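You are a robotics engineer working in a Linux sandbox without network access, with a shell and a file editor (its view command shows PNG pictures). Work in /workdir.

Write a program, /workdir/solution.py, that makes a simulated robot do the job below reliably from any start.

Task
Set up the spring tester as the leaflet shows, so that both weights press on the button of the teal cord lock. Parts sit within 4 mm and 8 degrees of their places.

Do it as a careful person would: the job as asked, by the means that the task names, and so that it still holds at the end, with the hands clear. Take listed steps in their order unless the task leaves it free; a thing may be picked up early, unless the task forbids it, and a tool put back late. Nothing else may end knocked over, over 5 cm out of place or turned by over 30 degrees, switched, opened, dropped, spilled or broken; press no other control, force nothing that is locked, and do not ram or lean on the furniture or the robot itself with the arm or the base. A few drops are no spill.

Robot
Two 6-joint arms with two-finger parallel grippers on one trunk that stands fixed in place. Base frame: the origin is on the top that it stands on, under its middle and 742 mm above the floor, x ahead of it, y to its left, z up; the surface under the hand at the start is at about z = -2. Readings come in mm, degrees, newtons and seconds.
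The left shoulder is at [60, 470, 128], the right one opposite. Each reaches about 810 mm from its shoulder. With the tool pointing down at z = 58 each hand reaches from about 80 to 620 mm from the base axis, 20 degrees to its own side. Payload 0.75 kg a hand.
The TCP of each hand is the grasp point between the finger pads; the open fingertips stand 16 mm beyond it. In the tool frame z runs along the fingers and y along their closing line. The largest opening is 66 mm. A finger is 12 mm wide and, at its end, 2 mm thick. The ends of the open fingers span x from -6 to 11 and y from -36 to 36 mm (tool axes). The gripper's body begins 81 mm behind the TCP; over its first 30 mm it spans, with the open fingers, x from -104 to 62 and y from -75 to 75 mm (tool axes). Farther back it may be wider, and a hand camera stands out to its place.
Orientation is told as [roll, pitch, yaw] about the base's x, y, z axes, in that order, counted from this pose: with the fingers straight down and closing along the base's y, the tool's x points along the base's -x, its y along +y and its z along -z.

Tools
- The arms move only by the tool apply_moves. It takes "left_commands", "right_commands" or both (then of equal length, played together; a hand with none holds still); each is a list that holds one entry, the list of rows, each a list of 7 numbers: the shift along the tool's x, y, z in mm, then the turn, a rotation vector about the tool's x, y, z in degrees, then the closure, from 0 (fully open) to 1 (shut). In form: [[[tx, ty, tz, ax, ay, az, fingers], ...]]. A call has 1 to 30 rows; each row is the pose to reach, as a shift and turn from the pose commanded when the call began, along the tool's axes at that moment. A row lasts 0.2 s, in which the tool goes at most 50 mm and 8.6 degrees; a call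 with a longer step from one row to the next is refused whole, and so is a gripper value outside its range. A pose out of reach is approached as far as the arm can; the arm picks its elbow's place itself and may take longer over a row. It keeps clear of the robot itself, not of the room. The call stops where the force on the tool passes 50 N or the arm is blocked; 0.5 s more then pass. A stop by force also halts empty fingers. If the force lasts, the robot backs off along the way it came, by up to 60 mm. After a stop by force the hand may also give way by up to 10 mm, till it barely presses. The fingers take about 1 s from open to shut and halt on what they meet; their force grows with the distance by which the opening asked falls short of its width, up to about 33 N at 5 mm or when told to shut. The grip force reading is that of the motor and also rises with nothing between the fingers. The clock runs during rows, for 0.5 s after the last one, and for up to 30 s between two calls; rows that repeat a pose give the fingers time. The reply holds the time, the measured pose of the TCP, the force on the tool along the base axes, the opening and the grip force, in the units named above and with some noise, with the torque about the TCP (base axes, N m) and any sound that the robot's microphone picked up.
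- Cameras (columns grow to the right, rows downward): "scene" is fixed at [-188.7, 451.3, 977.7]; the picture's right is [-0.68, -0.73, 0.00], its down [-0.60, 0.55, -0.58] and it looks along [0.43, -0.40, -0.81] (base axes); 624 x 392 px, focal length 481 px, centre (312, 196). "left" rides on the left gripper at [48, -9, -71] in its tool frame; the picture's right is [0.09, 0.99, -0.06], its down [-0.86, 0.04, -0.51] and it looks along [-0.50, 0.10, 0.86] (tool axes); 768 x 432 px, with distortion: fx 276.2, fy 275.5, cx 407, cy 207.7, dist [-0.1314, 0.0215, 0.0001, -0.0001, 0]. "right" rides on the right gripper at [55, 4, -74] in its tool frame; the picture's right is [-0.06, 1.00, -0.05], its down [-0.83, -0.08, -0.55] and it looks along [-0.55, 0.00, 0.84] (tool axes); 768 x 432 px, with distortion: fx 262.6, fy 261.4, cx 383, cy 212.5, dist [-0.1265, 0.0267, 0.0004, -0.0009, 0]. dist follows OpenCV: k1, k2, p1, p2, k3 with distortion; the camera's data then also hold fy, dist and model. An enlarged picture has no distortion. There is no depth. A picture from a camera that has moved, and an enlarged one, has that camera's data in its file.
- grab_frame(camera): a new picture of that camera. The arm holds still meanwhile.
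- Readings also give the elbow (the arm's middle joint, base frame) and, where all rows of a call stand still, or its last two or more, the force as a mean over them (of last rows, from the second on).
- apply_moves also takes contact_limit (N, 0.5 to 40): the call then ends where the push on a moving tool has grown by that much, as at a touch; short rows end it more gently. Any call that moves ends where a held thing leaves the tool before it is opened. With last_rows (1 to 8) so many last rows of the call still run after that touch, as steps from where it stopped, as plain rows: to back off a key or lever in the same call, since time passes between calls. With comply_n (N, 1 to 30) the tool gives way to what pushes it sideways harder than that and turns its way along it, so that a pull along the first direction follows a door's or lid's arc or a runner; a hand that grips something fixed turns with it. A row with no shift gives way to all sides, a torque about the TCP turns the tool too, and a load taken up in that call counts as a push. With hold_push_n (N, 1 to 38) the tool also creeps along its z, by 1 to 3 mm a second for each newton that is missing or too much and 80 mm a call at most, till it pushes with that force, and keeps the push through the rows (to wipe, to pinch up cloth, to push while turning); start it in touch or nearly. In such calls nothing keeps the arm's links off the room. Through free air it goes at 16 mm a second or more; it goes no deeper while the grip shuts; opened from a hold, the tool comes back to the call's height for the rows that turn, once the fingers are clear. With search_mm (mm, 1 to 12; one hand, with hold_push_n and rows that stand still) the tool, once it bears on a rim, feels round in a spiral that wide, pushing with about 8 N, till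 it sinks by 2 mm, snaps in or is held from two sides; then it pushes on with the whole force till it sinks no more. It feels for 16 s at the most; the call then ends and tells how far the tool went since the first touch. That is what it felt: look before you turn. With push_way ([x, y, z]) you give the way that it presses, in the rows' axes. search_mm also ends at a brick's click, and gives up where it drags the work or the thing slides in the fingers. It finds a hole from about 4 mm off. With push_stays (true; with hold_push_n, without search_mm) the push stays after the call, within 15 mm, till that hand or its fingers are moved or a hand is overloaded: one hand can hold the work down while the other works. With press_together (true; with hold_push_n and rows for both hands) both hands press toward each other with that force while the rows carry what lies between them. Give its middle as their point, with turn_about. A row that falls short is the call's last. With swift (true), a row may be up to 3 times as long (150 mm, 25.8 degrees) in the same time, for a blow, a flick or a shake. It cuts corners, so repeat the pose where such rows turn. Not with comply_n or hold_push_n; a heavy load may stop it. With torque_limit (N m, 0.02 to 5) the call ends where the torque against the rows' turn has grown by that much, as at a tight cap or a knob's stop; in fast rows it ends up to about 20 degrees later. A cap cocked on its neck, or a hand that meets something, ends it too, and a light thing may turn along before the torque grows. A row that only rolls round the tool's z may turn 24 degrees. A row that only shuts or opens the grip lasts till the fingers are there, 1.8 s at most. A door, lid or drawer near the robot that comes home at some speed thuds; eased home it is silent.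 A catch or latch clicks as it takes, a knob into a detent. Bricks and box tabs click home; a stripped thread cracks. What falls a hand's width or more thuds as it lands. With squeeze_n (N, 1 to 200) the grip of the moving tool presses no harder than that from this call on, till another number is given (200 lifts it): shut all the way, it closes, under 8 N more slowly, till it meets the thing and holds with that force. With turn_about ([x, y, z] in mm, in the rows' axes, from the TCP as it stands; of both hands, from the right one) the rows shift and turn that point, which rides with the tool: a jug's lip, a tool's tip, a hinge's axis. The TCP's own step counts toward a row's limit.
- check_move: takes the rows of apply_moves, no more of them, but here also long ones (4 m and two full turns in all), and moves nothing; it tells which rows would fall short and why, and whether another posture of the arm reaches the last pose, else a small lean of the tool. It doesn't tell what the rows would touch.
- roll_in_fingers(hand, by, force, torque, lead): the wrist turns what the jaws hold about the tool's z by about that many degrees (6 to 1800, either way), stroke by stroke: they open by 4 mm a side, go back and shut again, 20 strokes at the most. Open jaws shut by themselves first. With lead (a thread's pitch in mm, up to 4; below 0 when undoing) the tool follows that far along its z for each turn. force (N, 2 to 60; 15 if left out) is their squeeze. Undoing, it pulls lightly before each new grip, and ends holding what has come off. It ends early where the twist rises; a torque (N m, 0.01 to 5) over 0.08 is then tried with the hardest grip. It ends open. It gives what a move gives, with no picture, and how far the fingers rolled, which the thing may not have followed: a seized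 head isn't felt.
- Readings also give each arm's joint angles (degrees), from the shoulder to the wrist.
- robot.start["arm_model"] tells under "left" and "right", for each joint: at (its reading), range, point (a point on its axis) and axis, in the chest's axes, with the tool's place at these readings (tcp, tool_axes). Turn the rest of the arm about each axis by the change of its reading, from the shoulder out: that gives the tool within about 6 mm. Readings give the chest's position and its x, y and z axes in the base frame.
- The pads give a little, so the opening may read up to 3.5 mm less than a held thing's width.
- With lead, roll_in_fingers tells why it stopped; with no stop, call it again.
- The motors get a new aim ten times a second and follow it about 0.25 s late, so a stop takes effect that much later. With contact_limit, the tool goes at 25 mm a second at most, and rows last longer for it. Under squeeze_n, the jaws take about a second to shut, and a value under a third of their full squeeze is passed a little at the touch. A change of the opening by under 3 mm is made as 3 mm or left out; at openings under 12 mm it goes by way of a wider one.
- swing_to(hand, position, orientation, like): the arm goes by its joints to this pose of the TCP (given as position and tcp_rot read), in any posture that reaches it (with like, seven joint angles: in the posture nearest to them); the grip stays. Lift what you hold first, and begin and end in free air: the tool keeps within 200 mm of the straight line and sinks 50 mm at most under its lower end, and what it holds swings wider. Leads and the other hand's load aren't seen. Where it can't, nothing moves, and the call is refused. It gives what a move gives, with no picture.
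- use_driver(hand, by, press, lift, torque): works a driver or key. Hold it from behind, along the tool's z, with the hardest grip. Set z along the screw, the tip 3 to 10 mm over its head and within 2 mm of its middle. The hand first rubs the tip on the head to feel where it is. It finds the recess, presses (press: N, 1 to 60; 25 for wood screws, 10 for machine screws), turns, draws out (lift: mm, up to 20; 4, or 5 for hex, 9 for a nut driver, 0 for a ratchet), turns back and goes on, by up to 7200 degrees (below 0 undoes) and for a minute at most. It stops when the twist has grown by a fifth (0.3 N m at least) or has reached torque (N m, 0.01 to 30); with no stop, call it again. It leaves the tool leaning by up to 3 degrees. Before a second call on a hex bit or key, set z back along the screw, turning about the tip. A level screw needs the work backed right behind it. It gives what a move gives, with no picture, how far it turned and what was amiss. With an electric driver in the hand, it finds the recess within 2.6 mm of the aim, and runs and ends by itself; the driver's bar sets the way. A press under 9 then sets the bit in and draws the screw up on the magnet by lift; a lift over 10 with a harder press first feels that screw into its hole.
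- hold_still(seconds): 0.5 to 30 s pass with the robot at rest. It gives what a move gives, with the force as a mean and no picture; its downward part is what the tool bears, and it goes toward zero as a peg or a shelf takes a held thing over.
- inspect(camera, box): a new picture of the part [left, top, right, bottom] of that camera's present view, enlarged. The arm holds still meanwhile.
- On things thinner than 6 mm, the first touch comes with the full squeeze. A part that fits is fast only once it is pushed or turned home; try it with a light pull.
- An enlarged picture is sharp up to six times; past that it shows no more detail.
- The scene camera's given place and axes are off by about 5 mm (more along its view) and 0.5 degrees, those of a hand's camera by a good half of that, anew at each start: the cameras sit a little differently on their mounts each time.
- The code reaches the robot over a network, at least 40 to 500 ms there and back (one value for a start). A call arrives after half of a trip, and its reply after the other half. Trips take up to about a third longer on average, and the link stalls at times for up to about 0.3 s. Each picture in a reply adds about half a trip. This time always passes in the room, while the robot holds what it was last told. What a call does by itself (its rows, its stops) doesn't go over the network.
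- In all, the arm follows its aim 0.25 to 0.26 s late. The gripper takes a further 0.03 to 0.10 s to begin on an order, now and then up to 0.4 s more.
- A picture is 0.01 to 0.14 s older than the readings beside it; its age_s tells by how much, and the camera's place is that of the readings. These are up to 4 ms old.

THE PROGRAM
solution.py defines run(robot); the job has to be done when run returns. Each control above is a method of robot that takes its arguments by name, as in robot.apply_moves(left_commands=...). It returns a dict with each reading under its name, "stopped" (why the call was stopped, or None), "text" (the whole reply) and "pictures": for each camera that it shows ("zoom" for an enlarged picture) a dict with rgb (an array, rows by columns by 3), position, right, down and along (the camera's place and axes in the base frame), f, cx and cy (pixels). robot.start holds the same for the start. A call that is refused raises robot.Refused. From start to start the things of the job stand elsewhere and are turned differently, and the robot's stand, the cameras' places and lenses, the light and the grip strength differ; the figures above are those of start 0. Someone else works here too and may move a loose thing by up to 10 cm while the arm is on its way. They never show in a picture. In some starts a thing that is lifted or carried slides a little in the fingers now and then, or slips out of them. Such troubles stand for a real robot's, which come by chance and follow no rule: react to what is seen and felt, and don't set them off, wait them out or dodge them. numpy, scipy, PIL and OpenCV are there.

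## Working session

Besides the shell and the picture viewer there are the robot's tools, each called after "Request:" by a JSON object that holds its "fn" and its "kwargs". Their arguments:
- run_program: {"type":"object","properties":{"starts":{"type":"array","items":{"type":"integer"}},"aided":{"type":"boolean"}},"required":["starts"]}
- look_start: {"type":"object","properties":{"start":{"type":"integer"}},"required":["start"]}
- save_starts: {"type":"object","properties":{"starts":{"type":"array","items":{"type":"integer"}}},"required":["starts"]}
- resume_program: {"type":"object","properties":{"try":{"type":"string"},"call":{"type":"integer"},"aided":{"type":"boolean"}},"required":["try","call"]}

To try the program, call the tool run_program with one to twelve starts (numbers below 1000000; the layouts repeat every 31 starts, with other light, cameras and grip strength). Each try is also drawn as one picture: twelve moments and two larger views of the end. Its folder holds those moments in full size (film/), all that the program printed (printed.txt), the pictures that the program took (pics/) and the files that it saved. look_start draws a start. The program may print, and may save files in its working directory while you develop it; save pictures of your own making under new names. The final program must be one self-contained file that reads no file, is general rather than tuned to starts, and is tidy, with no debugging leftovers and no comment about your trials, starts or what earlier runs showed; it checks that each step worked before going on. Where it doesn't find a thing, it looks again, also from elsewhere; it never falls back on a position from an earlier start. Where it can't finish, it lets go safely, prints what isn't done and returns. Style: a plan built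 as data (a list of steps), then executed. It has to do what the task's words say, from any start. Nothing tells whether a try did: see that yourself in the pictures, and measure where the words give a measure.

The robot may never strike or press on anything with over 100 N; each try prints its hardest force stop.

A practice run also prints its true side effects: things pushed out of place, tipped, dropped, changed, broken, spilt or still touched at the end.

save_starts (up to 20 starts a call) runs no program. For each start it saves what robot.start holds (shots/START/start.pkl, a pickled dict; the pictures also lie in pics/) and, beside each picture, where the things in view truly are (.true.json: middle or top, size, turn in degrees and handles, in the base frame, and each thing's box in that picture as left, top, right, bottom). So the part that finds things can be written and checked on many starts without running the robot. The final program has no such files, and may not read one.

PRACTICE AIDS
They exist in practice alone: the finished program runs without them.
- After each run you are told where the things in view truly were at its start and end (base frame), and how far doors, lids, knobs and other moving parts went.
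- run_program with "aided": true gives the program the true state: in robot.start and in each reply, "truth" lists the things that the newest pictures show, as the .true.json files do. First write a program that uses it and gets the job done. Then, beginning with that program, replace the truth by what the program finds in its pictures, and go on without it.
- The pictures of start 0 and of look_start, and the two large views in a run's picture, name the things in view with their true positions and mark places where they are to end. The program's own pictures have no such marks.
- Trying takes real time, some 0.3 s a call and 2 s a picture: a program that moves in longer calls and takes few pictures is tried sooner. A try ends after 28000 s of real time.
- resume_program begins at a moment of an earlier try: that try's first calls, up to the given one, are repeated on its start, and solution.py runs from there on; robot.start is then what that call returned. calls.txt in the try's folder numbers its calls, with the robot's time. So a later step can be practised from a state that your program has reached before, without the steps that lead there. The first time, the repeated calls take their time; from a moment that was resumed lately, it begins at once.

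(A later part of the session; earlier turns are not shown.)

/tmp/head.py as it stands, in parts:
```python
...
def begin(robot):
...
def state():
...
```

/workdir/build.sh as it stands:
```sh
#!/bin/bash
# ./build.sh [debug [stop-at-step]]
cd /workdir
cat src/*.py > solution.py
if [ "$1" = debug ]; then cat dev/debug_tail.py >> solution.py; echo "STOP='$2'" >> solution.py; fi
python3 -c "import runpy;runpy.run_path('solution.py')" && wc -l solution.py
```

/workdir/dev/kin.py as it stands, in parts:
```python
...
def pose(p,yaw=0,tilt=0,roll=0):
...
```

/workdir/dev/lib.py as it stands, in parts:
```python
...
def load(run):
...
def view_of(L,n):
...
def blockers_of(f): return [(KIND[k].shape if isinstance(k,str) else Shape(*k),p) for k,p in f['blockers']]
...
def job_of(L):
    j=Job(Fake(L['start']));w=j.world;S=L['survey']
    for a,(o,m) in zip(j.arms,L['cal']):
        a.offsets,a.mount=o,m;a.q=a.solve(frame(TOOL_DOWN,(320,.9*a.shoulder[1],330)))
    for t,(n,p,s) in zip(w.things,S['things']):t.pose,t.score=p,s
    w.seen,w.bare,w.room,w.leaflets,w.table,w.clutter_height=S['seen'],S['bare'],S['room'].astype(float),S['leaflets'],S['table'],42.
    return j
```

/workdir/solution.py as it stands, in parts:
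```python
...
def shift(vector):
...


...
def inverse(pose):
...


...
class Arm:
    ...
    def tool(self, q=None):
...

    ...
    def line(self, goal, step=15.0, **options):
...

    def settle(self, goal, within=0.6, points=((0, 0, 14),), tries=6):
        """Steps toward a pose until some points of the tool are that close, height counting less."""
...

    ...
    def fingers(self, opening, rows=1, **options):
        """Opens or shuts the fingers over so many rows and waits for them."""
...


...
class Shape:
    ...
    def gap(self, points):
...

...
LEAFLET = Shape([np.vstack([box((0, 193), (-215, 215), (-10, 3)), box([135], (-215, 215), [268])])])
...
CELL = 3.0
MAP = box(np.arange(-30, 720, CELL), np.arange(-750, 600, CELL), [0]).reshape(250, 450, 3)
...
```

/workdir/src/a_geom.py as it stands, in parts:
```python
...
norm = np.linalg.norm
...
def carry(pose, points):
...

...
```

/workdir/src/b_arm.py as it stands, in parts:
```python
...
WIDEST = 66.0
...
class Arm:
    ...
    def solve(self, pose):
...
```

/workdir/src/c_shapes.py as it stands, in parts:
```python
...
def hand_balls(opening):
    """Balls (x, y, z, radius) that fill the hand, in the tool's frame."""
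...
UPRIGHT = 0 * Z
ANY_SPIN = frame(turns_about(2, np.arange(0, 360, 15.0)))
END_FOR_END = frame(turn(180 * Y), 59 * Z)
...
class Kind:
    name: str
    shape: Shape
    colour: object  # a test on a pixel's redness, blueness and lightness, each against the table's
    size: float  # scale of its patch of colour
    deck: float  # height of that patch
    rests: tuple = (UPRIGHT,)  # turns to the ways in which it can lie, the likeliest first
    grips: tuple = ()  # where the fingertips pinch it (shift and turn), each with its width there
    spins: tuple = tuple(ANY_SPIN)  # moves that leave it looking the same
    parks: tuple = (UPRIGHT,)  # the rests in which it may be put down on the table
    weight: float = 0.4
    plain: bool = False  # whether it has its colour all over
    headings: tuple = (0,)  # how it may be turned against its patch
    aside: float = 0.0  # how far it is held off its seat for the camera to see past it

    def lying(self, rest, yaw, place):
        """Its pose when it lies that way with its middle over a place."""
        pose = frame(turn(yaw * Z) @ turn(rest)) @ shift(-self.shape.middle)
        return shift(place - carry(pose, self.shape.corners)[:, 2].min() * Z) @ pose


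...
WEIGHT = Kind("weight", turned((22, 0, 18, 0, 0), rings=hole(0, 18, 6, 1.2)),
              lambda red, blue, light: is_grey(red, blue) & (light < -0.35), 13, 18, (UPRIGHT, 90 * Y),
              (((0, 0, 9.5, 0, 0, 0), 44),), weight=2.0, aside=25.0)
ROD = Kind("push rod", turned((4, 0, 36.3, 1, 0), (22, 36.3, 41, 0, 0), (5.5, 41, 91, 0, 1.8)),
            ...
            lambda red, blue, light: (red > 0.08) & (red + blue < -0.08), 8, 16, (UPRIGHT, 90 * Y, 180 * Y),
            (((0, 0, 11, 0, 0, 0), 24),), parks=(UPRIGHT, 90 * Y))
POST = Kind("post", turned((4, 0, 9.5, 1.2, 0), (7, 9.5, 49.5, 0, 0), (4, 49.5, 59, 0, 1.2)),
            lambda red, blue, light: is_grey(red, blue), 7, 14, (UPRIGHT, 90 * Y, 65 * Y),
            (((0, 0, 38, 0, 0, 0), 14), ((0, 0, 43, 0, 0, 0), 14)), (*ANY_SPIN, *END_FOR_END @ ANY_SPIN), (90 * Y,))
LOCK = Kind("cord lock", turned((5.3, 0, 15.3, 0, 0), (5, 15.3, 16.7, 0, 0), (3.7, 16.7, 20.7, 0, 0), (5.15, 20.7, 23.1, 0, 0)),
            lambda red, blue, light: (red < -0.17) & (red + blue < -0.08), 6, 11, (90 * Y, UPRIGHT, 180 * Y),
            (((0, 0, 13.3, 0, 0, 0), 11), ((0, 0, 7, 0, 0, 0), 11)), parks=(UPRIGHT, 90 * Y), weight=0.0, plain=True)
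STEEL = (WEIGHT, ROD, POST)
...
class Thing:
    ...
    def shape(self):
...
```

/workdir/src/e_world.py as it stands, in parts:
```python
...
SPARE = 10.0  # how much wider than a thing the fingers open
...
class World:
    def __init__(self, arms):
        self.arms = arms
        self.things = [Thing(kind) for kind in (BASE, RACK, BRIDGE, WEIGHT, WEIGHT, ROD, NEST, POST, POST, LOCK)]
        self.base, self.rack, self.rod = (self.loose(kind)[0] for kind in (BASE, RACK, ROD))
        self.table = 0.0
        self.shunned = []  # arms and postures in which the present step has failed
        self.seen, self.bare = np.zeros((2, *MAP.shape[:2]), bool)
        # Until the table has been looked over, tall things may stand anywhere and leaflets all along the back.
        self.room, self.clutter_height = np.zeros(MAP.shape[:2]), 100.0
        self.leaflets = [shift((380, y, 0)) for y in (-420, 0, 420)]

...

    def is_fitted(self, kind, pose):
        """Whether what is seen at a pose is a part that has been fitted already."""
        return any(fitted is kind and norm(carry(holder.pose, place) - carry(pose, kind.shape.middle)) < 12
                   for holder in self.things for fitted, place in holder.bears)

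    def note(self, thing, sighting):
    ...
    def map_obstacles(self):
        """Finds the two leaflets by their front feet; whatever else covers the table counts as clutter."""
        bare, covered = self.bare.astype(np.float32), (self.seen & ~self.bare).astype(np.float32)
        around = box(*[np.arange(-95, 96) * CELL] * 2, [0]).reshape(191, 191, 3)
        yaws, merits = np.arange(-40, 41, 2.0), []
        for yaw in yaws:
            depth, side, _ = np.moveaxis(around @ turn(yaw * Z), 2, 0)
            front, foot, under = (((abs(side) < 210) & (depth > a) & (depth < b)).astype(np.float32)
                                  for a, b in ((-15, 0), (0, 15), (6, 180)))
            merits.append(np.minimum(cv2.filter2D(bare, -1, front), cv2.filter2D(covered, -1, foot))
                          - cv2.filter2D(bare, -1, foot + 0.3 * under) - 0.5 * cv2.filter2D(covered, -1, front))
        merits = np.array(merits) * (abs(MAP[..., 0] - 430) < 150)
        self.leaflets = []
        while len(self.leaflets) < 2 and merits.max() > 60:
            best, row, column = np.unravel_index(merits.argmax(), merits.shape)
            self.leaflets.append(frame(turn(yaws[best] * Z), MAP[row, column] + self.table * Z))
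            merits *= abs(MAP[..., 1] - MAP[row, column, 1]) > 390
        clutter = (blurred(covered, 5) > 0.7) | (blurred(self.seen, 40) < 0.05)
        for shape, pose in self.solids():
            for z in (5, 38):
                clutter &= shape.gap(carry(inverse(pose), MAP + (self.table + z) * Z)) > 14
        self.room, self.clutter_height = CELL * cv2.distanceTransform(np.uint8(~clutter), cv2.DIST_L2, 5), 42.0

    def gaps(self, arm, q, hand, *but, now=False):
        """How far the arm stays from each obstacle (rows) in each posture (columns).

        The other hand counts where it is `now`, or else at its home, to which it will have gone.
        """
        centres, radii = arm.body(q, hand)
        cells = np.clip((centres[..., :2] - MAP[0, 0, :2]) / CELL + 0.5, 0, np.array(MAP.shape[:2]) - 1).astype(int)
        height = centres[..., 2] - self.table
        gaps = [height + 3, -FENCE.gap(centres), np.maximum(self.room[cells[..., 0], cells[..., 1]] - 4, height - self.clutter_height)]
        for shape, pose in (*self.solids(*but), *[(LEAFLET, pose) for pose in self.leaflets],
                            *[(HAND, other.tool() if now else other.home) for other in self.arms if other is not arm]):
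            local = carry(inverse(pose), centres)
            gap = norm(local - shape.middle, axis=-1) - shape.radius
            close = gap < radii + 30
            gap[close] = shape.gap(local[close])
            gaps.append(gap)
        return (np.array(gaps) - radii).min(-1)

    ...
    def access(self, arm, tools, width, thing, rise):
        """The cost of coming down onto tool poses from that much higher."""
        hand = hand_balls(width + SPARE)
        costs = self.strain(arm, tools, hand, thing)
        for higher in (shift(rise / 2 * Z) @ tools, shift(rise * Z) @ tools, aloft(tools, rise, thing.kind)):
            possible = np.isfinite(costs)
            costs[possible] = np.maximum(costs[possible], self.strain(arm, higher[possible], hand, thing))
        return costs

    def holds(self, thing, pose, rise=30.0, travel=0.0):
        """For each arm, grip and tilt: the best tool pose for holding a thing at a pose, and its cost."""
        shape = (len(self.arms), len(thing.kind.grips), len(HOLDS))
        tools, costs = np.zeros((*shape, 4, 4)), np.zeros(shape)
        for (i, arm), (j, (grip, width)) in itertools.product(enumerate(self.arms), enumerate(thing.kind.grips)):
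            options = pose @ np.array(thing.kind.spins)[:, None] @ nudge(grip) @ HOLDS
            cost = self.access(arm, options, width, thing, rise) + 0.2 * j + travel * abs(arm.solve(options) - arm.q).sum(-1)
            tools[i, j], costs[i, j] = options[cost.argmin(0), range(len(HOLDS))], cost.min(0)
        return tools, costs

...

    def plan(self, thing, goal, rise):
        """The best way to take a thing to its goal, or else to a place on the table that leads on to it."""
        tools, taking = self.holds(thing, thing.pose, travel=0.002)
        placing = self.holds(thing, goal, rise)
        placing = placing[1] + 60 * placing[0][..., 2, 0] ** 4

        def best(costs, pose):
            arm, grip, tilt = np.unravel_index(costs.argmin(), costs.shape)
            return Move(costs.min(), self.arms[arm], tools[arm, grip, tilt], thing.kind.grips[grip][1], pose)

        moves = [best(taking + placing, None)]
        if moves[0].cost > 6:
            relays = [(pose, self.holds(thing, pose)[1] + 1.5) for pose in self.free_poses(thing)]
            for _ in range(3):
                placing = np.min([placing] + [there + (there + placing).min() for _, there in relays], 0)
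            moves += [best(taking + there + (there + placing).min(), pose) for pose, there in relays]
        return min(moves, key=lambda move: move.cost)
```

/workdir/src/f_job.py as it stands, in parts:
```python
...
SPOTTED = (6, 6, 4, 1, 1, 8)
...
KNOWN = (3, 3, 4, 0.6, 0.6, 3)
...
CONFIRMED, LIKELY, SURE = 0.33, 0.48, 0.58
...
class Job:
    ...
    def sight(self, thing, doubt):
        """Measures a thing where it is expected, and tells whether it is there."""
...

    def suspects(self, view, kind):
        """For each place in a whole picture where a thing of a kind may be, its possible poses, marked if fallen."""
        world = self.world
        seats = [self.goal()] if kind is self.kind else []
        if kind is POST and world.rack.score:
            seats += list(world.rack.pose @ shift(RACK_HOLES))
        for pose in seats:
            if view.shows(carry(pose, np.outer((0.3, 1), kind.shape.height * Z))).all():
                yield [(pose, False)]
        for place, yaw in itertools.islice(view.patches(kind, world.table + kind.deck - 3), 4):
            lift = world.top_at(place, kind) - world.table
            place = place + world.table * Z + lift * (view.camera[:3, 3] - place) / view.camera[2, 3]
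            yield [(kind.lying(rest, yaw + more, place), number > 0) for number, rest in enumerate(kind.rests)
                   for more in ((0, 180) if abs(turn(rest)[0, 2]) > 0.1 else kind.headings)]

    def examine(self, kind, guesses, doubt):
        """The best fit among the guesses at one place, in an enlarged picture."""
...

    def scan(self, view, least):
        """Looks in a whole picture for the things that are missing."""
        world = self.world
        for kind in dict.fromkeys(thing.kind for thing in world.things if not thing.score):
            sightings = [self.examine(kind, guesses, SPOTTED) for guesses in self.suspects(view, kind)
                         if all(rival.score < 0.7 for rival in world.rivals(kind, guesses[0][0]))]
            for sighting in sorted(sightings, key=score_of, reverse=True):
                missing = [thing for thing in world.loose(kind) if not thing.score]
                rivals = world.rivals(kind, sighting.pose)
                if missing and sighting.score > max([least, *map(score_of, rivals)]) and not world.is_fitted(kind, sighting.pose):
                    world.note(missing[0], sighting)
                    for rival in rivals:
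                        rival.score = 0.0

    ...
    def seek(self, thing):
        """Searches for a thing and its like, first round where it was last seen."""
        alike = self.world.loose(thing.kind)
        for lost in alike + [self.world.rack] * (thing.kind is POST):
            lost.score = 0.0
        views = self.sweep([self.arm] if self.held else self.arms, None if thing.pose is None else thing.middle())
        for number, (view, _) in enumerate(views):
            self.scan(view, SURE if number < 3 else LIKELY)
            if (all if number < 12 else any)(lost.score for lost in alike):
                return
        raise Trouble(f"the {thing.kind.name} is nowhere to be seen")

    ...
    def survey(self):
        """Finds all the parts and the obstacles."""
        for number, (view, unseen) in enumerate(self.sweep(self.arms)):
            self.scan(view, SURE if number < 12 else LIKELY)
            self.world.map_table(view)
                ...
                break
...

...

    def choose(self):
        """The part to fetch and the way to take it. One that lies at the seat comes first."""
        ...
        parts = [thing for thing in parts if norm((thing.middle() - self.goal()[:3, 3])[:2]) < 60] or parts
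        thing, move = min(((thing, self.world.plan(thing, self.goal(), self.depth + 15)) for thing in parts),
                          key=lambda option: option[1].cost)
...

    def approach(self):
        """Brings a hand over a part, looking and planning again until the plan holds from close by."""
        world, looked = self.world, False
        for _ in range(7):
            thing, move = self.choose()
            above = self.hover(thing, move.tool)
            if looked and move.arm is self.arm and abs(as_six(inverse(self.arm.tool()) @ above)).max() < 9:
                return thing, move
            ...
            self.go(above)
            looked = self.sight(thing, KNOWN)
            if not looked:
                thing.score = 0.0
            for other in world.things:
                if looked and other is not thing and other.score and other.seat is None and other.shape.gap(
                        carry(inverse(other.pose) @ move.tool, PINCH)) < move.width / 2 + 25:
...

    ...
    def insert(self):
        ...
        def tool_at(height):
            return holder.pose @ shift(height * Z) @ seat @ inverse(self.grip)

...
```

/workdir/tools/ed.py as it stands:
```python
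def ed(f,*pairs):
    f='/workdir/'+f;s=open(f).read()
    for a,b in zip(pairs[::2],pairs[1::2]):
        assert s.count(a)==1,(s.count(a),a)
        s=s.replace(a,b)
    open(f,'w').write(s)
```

```bash
cd /workdir && cat >> /tmp/head.py <<'E'
def show(n):
    s=state();b=[x for c in ('scene','right') for x in R.grab_frame(camera=c)['truth'] if 'teal' in x['name']]
    print(n,(s@U).round(1),s[1:,2].astype(int),*[(round(float(-np.array(x['axis'])@U*57),1),x['now']) for x in b[:1]],end=' | ');return s
E
./build.sh && cat /tmp/head.py >> solution.py && cat >> solution.py <<'E'
def run(robot):
    begin(robot);a.load=2.
    T0=a.tool();T0[:3,3]=np.array([82.81,128.45,120.48+1.2])+2.6*U
    show('start');print()
    for d,z in ((0,1),(-1.5,1),(1.5,1),(0,3),(-1.5,3),(1.5,3),(0,0),(-1.5,0),(1.5,0),(-2.5,3),(2.5,3),(-2.5,1),(2.5,1),(-2.5,0),(2.5,0),(0,-1.5),(-1.5,-1.5),(1.5,-1.5)):
        a.load=2.;a.line(shift(8*Z)@T0,step=3)
        T=shift(d*U+z*Z)@T0;a.settle(shift(6*Z)@T,.5);a.line(T,step=3);print((d,z),end=' ');show(round((a.tool()-T0)[:3,3]@U,1))
        a.load=0.;a.fingers(54,rows=4)
        a.line(shift(35*Z)@T,step=5);s=show('up');print()
        if abs(s[-1]@U)>6:return
        a.line(T0,step=5);a.settle(T0,.6);a.fingers(42,rows=8);a.fingers(0)
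E
```

```text
1404 solution.py
```

Request:
{"fn": "resume_program", "kwargs": {"try": "019_start62", "call": 867, "aided": true}}

```text
start 62: the program ran to its end; ended at 1997 s after 349 calls; force stops 0; side effects: tester weight is still touched; tester bridge was dropped, not set down; tester weight was dropped, not set down; tester nest was dropped, not set down; tester post was dropped, not set down; picture: runs/026_start62/film.png
truly, at the start (base frame, mm): tester base middle [85.0, 132.0, 7.0], turned -62.0 degrees; brass nest middle [316.0, 24.0, 6.0], turned -153.0 degrees; cord lock middle [250.0, 152.0, 3.0], turned -35.0 degrees; tester post middle [308.0, 350.0, 40.0], turned -25.0 degrees; tester post middle [354.0, 368.0, 40.0], turned -52.0 degrees; guide bridge middle [384.0, 136.0, 5.0], turned 19.0 degrees; push rod middle [289.0, 318.0, 44.0], turned -3.0 degrees; ring weight middle [156.0, -151.0, 7.0], turned 64.0 degrees; ring weight middle [216.0, -34.0, 7.0], turned -130.0 degrees; leaflet middle [484.0, -556.0, 131.0], turned -97.0 degrees; barrel rack middle [220.0, -333.0, 7.0], turned -54.0 degrees; tester rack middle [346.0, 320.0, 9.0], turned -68.0 degrees; large lock barrel middle [197.0, -303.0, 24.0], turned -29.0 degrees; teal lock button middle [241.0, 159.0, 3.0], slid to -0.0 (shut 0.0, open 4.0)
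truly, at the end (base frame, mm): tester base middle [85.0, 132.0, 7.0], turned -62.0 degrees; brass nest middle [85.0, 131.0, 18.0], turned 174.0 degrees; tester post middle [66.0, 169.0, 36.0], turned -109.0 degrees; tester post middle [104.0, 95.0, 36.0], turned -73.0 degrees; guide bridge middle [85.0, 132.0, 63.0], turned -62.0 degrees; push rod middle [84.0, 133.0, 85.0], turned -51.0 degrees; ring weight middle [84.0, 134.0, 107.0], turned 14.0 degrees; ring weight middle [84.0, 134.0, 89.0], turned -150.0 degrees; large lock barrel middle [242.0, -364.0, 24.0], turned -44.0 degrees; leaflet middle [484.0, -556.0, 131.0], turned -97.0 degrees; large lock barrel middle [220.0, -333.0, 24.0], turned -89.0 degrees; tester rack middle [346.0, 321.0, 9.0], turned -68.0 degrees; barrel rack middle [220.0, -333.0, 7.0], turned -54.0 degrees; large lock barrel middle [197.0, -303.0, 24.0], turned -29.0 degrees; button rack middle [132.0, -665.0, 7.0], turned -102.0 degrees
truly, parts that move: teal lock button slides from 0 (shut) to 4 (open) mm: -0 at the start, -0 to -0 on the way, -0 at the end
start [ 0.  -0.4 -1.8 -1.7] [ 79  84 105] | 
(0, 1) 0.3 [0.  0.  0.  0.5] [ 79  84 103] | up [0.  1.4 0.  1.4] [ 78  82 100] | 
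(-1.5, 1) -1.2 [ 0.  -0.4 -0.4 -0.8] [ 79  83 102] | up [ 0.  -0.4 -1.8 -0.8] [ 78  82 100] | 
(1.5, 1) 1.8 [0.5 0.9 1.4 2.8] [ 79  84 103] | up [0.5 0.9 0.9 1.9] [ 78  82 100] | 
(0, 3) 0.3 [0.5 0.1 0.5 1. ] [ 79  84 103] | up [0.5 0.1 0.1 0.5] [ 78  82 100] | 
(-1.5, 3) -1.5 [ 0.5 -0.4 -0.8 -1.2] [ 79  84 105] | up [ 0.5  0.1  0.1 -0.4] [ 78  82 100] | 
(1.5, 3) 1.2 [0.5 0.9 0.9 1.4] [ 79  84 103] | up [0.5 0.9 0.9 1.4] [ 78  82 100] | 
(0, 0) 0.3 [0.5 0.5 0.1 0.5] [ 78  83 101] | up [ 0.5 -0.4  0.1  0.5] [ 78  82 100] | 
(-1.5, 0) -1.1 [-0.4  0.1  0.1 -0.8] [ 78  82 101] | up [ 0.5 -0.4  0.1  0.1] [ 78  82 100] | 
(1.5, 0) 1.4 [0.5 0.5 0.9 1.8] [ 78  83 101] | up [0.5 0.9 0.9 1.8] [ 77  82 100] | 
(-2.5, 3) -2.3 [ 0.  -0.4 -1.3 -2.2] [ 79  84 103] | up [ 0.  -0.4 -1.3 -1.3] [ 78  82 100] | 
(2.5, 3) 2.9 [0.5 1.8 2.3 2.8] [ 79  83 103] | up [0.5 0.9 1.4 1.4] [ 78  82 100] | 
(-2.5, 1) -1.8 [-0.8 -1.2 -0.8 -1.7] [ 78  83 102] | up [ 0.5 -0.4  0.1  0.5] [ 77  82 100] | 
(2.5, 1) 2.9 [1.4 1.8 2.3 3.6] [ 79  83 102] | up [0.5 0.9 0.9 2.3] [ 78  82 100] | 
(-2.5, 0) -1.9 [-0.4 -0.8 -0.4 -1.2] [ 78  83 101] | up [0.5 0.9 0.9 0.1] [ 77  82 100] | 
(2.5, 0) 2.3 [1.4 1.8 2.3 2.8] [ 78  83 101] | up [0.5 0.9 0.9 2.3] [ 77  82 100] | 
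(0, -1.5) -0.1 [0.  0.5 0.9 0.9] [ 77  82 100] | up [0.5 0.5 0.1 0.1] [ 77  82 100] | 
(-1.5, -1.5) -1.2 [ 0.  -0.4  0.1 -1.3] [ 77  82 100] | up [ 0.  -0.4  0.1 -0.8] [ 77  82 100] | 
(1.5, -1.5) 0.7 [0.  0.5 0.9 0.9] [ 77  81 100] | up [0.5 0.9 1.4 2.3] [ 78  82 100] |
```

```bash
cd /workdir && cat > /tmp/a.py <<'E'
import re,glob,numpy as np
np.set_printoptions(suppress=True,precision=1,linewidth=200)
out=[]
for f in sorted(glob.glob('runs/01[6-9]_*/debug.txt')):
    step='';rod=grip=None;lag=None
    for l in open(f):
        if l.startswith('STEP'):step=l;rod=grip=None
        if 'weight' not in step:continue
        e=re.search(r'err \[(.*)\]',l);e=np.array(e[1].split(),float) if e else None
        if ' line ' in l:lag=float(re.search(r'\[(.*?)\]',l)[1].split()[2])
        if ' grip ' in l:grip=e
        if 'sight' in l and 'push rod' in l:
            if rod is not None and grip is not None and prev==' line':out.append((rod[2],grip[2],lag,'second' in step));rod=grip=None
            else:rod=e
        prev=l[2:7]
o=np.array(out);print(len(o));print('rod',o[:,0].mean(),o[:,0].std(),'grip',o[:,1].mean(),o[:,1].std(),'lag',o[:,2].mean(),o[:,2].std())
print(np.sort(o[:,0]-o[:,1]));print(np.sort(o[:,0]-o[:,1]+o[:,2]-.5))
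E
python3 /tmp/a.py
```

```text
74
rod 0.4635135135135135 1.2552133795477818 grip 0.2554054054054054 1.0606145454522276 lag 0.5705405405405406 0.740894076194599
[-2.9 -1.6 -1.3 -1.1 -1.  -1.  -1.  -1.  -0.9 -0.9 -0.6 -0.6 -0.6 -0.6 -0.5 -0.5 -0.5 -0.3 -0.2 -0.2 -0.2 -0.2 -0.2 -0.2 -0.2 -0.1 -0.1  0.   0.   0.   0.   0.1  0.1  0.1  0.1  0.1  0.2  0.3  0.3
  0.4  0.4  0.4  0.5  0.5  0.5  0.6  0.6  0.6  0.6  0.6  0.7  0.7  0.7  0.8  0.8  0.8  0.9  0.9  0.9  1.   1.1  1.1  1.1  1.1  1.1  1.2  1.2  1.3  1.3  1.3  1.6  1.7  1.7  1.9]
[-2.4 -1.3 -1.2 -1.1 -0.8 -0.8 -0.7 -0.7 -0.7 -0.7 -0.6 -0.6 -0.5 -0.5 -0.5 -0.3 -0.3 -0.2 -0.2 -0.2 -0.2 -0.2 -0.1 -0.1 -0.1 -0.  -0.   0.   0.1  0.1  0.1  0.1  0.2  0.2  0.2  0.2  0.3  0.3  0.3
  0.4  0.4  0.5  0.5  0.5  0.5  0.5  0.5  0.6  0.6  0.6  0.6  0.6  0.7  0.7  0.7  0.7  0.8  0.8  0.9  1.   1.1  1.1  1.2  1.2  1.2  1.2  1.3  1.4  1.5  1.6  1.6  1.7  1.9  2.4]
```

```bash
cd /workdir && python3 - <<'E'
exec(open('/workdir/tools/ed.py').read())
ed('src/c_shapes.py','''    aside: float = 0.0  # how far it is held off its seat for the camera to see past it
''','''    aside: float = 0.0  # how far it is held off its seat for the camera to see past it
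    short: float = 0.0  # how far short of its seat it is let go, where pressing would buckle the sprung stack
''','''13, 18, (UPRIGHT, 90 * Y),''','''13, 18, (UPRIGHT, 90 * Y, 38 * Y),''','aside=25.0)','aside=25.0, short=1.2)',
'''            (((0, 0, 11, 0, 0, 0), 24),), parks''','''            (((0, 0, 11, 0, 0, 0), 24), ((0, 0, 8, 90, 0, 0), 16)), parks''',
'''            (((0, 0, 38, 0, 0, 0), 14), ((0, 0, 43, 0, 0, 0), 14)), (*ANY_SPIN, *END_FOR_END @ ANY_SPIN), (90 * Y,))''',
'''            (((0, 0, 38, 0, 0, 0), 14), ((0, 0, 43, 0, 0, 0), 14), ((1, 0, 29.5, 90, 0, 0), 59)),
            (*ANY_SPIN, *END_FOR_END @ ANY_SPIN), (90 * Y,))''',
'''            (((0, 0, 13.3, 0, 0, 0), 11), ((0, 0, 7, 0, 0, 0), 11)), parks=(UPRIGHT, 90 * Y), weight=0.0, plain=True)''',
'''            (((0, 0, 13.3, 0, 0, 0), 11), ((0, 0, 7, 0, 0, 0), 11), ((3, 0, 11, 90, 0, 0), 21)),
            parks=(UPRIGHT, 90 * Y), weight=0.0, plain=True)''')
ed('src/e_world.py','''            cost = self.access(arm, options, width, thing, rise) + 0.2 * j + travel * abs(arm.solve(options) - arm.q).sum(-1)
''','''            cost = self.access(arm, options, width, thing, rise) + 0.2 * j + grip[3] / 30
            cost += travel * abs(arm.solve(options) - arm.q).sum(-1)
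''','def plan(self, thing, goal, rise):','def plan(self, thing, goal, rise, travel):','travel=0.002)','travel=travel)',
'hand = hand_balls(width + SPARE)','hand = hand_balls(min(width + SPARE, WIDEST))')
ed('src/f_job.py','def choose(self):','def choose(self, travel):','self.depth + 15)) for thing in parts)','self.depth + 15, travel)) for thing in parts)',
'''        world, looked = self.world, False
        for _ in range(7):
            thing, move = self.choose()
''','''        world, looks = self.world, 0
        for _ in range(7):
            thing, move = self.choose(travel=0.002 * max(looks ** 3, 1))
''','if looked and move.arm','if looks and move.arm','''            looked = self.sight(thing, KNOWN)
            if not looked:
                thing.score = 0.0
''','''            looks += 1
            if not self.sight(thing, KNOWN):
                thing.score, looks = 0.0, 0
''','if looked and other','if looks and other',
'return holder.pose @ shift(height * Z) @ seat','return holder.pose @ shift((height + thing.kind.short) * Z) @ seat',
'def suspects(self, view, kind):','def suspects(self, view, kind, yaws=(0, 180)):',
'for more in ((0, 180) if abs','for more in (yaws if abs',
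'''        """Looks in a whole picture for the things that are missing."""
        world = self.world
''','''        """Looks in a whole picture for the things that are missing."""
        world = self.world
        least, yaws = (LIKELY, range(0, 360, 30)) if thorough else (SURE, (0, 180))
''','def scan(self, view, least):','def scan(self, view, thorough):','for guesses in self.suspects(view, kind)\n','for guesses in self.suspects(view, kind, yaws)\n',
'self.scan(view, SURE if number < 3 else LIKELY)','self.scan(view, thorough=number >= 3)','self.scan(view, SURE if number < 12 else LIKELY)','self.scan(view, thorough=number >= 12)')
E
cat > /tmp/a.py <<'E'
exec(open('/workdir/dev/lib.py').read())
L=load('019_start32');j=job_of(L)
for n in sorted(L['by']):
    r=L['by'][n]
    if 967<n<1140 and not r['wide'] and r['fits'] and (norm(r['fits'][0]['start'][:2,3]-(283,50))<25 or n<1012):
        v,r=view_of(L,n);f=r['fits'][0];p=f['start'][:3,3]
        j.look=lambda *a:v;j.world.solids=lambda *a:blockers_of(f);k=WEIGHT;t=time.time()
        s=j.examine(k,[(k.lying(rest,m,p),i>0) for i,rest in enumerate(k.rests) for m in (range(0,360,30) if i else [0])],SPOTTED)
        print(n,round(s.score,2),carry(s.pose,k.shape.middle).round(),s.pose[:3,2],round(time.time()-t,1))
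E
python3 /tmp/a.py
```

```text
974 0.26 [239.  81. 104.] [-0.39 -0.92  0.01] 7.7
975 0.14 [240.  82.  35.] [ 0.16 -0.31  0.94] 3.0
976 0.52 [515. -62.  11.] [ 0.59 -0.04  0.8 ] 5.9
977 0.0 [ 255. -120.    4.] [0. 0. 1.] 0.3
978 0.0 [411. 150.   4.] [0. 0. 1.] 0.3
982 0.23 [219.  83.  98.] [ 0.99  0.11 -0.13] 9.1
983 0.42 [619.  64.  25.] [ 0.61 -0.04  0.79] 7.6
984 0.0 [  33. -204.    4.] [0. 0. 1.] 0.3
985 0.63 [283.  49.  16.] [0.67 0.02 0.74] 8.0
986 0.0 [105. -42.   4.] [0. 0. 1.] 0.3
990 0.43 [242.  80. 103.] [-0.24  0.97 -0.02] 7.3
991 0.64 [283.  48.  15.] [0.65 0.03 0.76] 9.2
992 0.0 [ 255. -138.    4.] [0. 0. 1.] 0.3
993 0.0 [102. 129.   4.] [0. 0. 1.] 0.3
994 0.0 [ 300. -333.    4.] [0. 0. 1.] 0.3
998 0.0 [ 273. -210.    4.] [0. 0. 1.] 0.3
999 0.4 [ 109. -357.   12.] [ 0.  -0.6  0.8] 4.7
1000 0.0 [ 402. -354.    4.] [0. 0. 1.] 0.3
1001 0.23 [44.  8. 22.] [-0.6  -0.15  0.78] 7.0
1005 0.35 [234.  90.  80.] [ 0.01 -0.02  1.  ] 6.5
1006 0.47 [546. 273.  20.] [ 0.09  1.   -0.01] 5.8
1007 0.62 [283.  48.  15.] [0.67 0.01 0.74] 8.7
1008 0.0 [ 108. -108.    4.] [0. 0. 1.] 0.2
1009 0.0 [489.  60.   4.] [0. 0. 1.] 0.3
1013 0.61 [283.  48.  15.] [0.65 0.03 0.76] 7.8
1055 0.63 [280.  44.  15.] [0.68 0.06 0.73] 8.3
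1072 0.6 [283.  48.  15.] [0.67 0.02 0.74] 8.9
1087 0.63 [278.  45.  15.] [0.68 0.06 0.73] 7.3
1110 0.64 [282.  44.  14.] [0.66 0.04 0.75] 9.8
1120 0.33 [283.  47.  14.] [0.67 0.03 0.74] 3.1
```

```bash
cd /workdir && python3 - <<'E'
exec(open('/workdir/tools/ed.py').read())
ed('src/e_world.py','''        self.room, self.clutter_height = np.zeros(MAP.shape[:2]), 100.0
''','''        self.room, self.mapped = np.zeros(MAP.shape[:2]), False
''','''        self.room, self.clutter_height = CELL * cv2.distanceTransform(np.uint8(~clutter), cv2.DIST_L2, 5), 42.0''',
'''        self.room, self.mapped = CELL * cv2.distanceTransform(np.uint8(~clutter), cv2.DIST_L2, 5), True''',
'''        height = centres[..., 2] - self.table
''','''        height, clutter = centres[..., 2] - self.table, 42 if self.mapped else 100
''','height - self.clutter_height','height - clutter',
'''    def is_fitted(self, kind, pose):
        """Whether what is seen at a pose is a part that has been fitted already."""
        return any(fitted is kind and norm(carry(holder.pose, place) - carry(pose, kind.shape.middle)) < 12
                   for holder in self.things for fitted, place in holder.bears)
''','''    def is_mistaken(self, kind, pose):
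        """Whether what looks like a loose part is a fitted one, or a picture on a leaflet."""
        middle = carry(pose, kind.shape.middle)
        fitted = [carry(holder.pose, place) for holder in self.things for other, place in holder.bears if other is kind]
        return (any(norm(place - middle) < 12 for place in fitted)
                or self.mapped and any(LEAFLET.gap(carry(inverse(leaflet), middle)) < -3 for leaflet in self.leaflets))
''')
ed('src/f_job.py','is_fitted','is_mistaken','def scan(self, view, thorough):','def scan(self, view, effort):',
'''        """Looks in a whole picture for the things that are missing."""''','''        """Looks in a whole picture for what is missing. Effort 1 tries more poses, effort 2 also takes poorer fits."""''',
'''least, yaws = (LIKELY, range(0, 360, 30)) if thorough else (SURE, (0, 180))''','''yaws, least = range(0, 360, 180 if effort < 1 else 30), SURE if effort < 2 else LIKELY''',
'thorough=number >= 3','effort=number // 3','thorough=number >= 12','effort=number // 4 - 2')
ed('dev/lib.py','w.clutter_height','w.mapped',',42.\n',',True\n')
E
./build.sh debug && echo "FAULT=2" >> solution.py
```

```text
1506 solution.py
```

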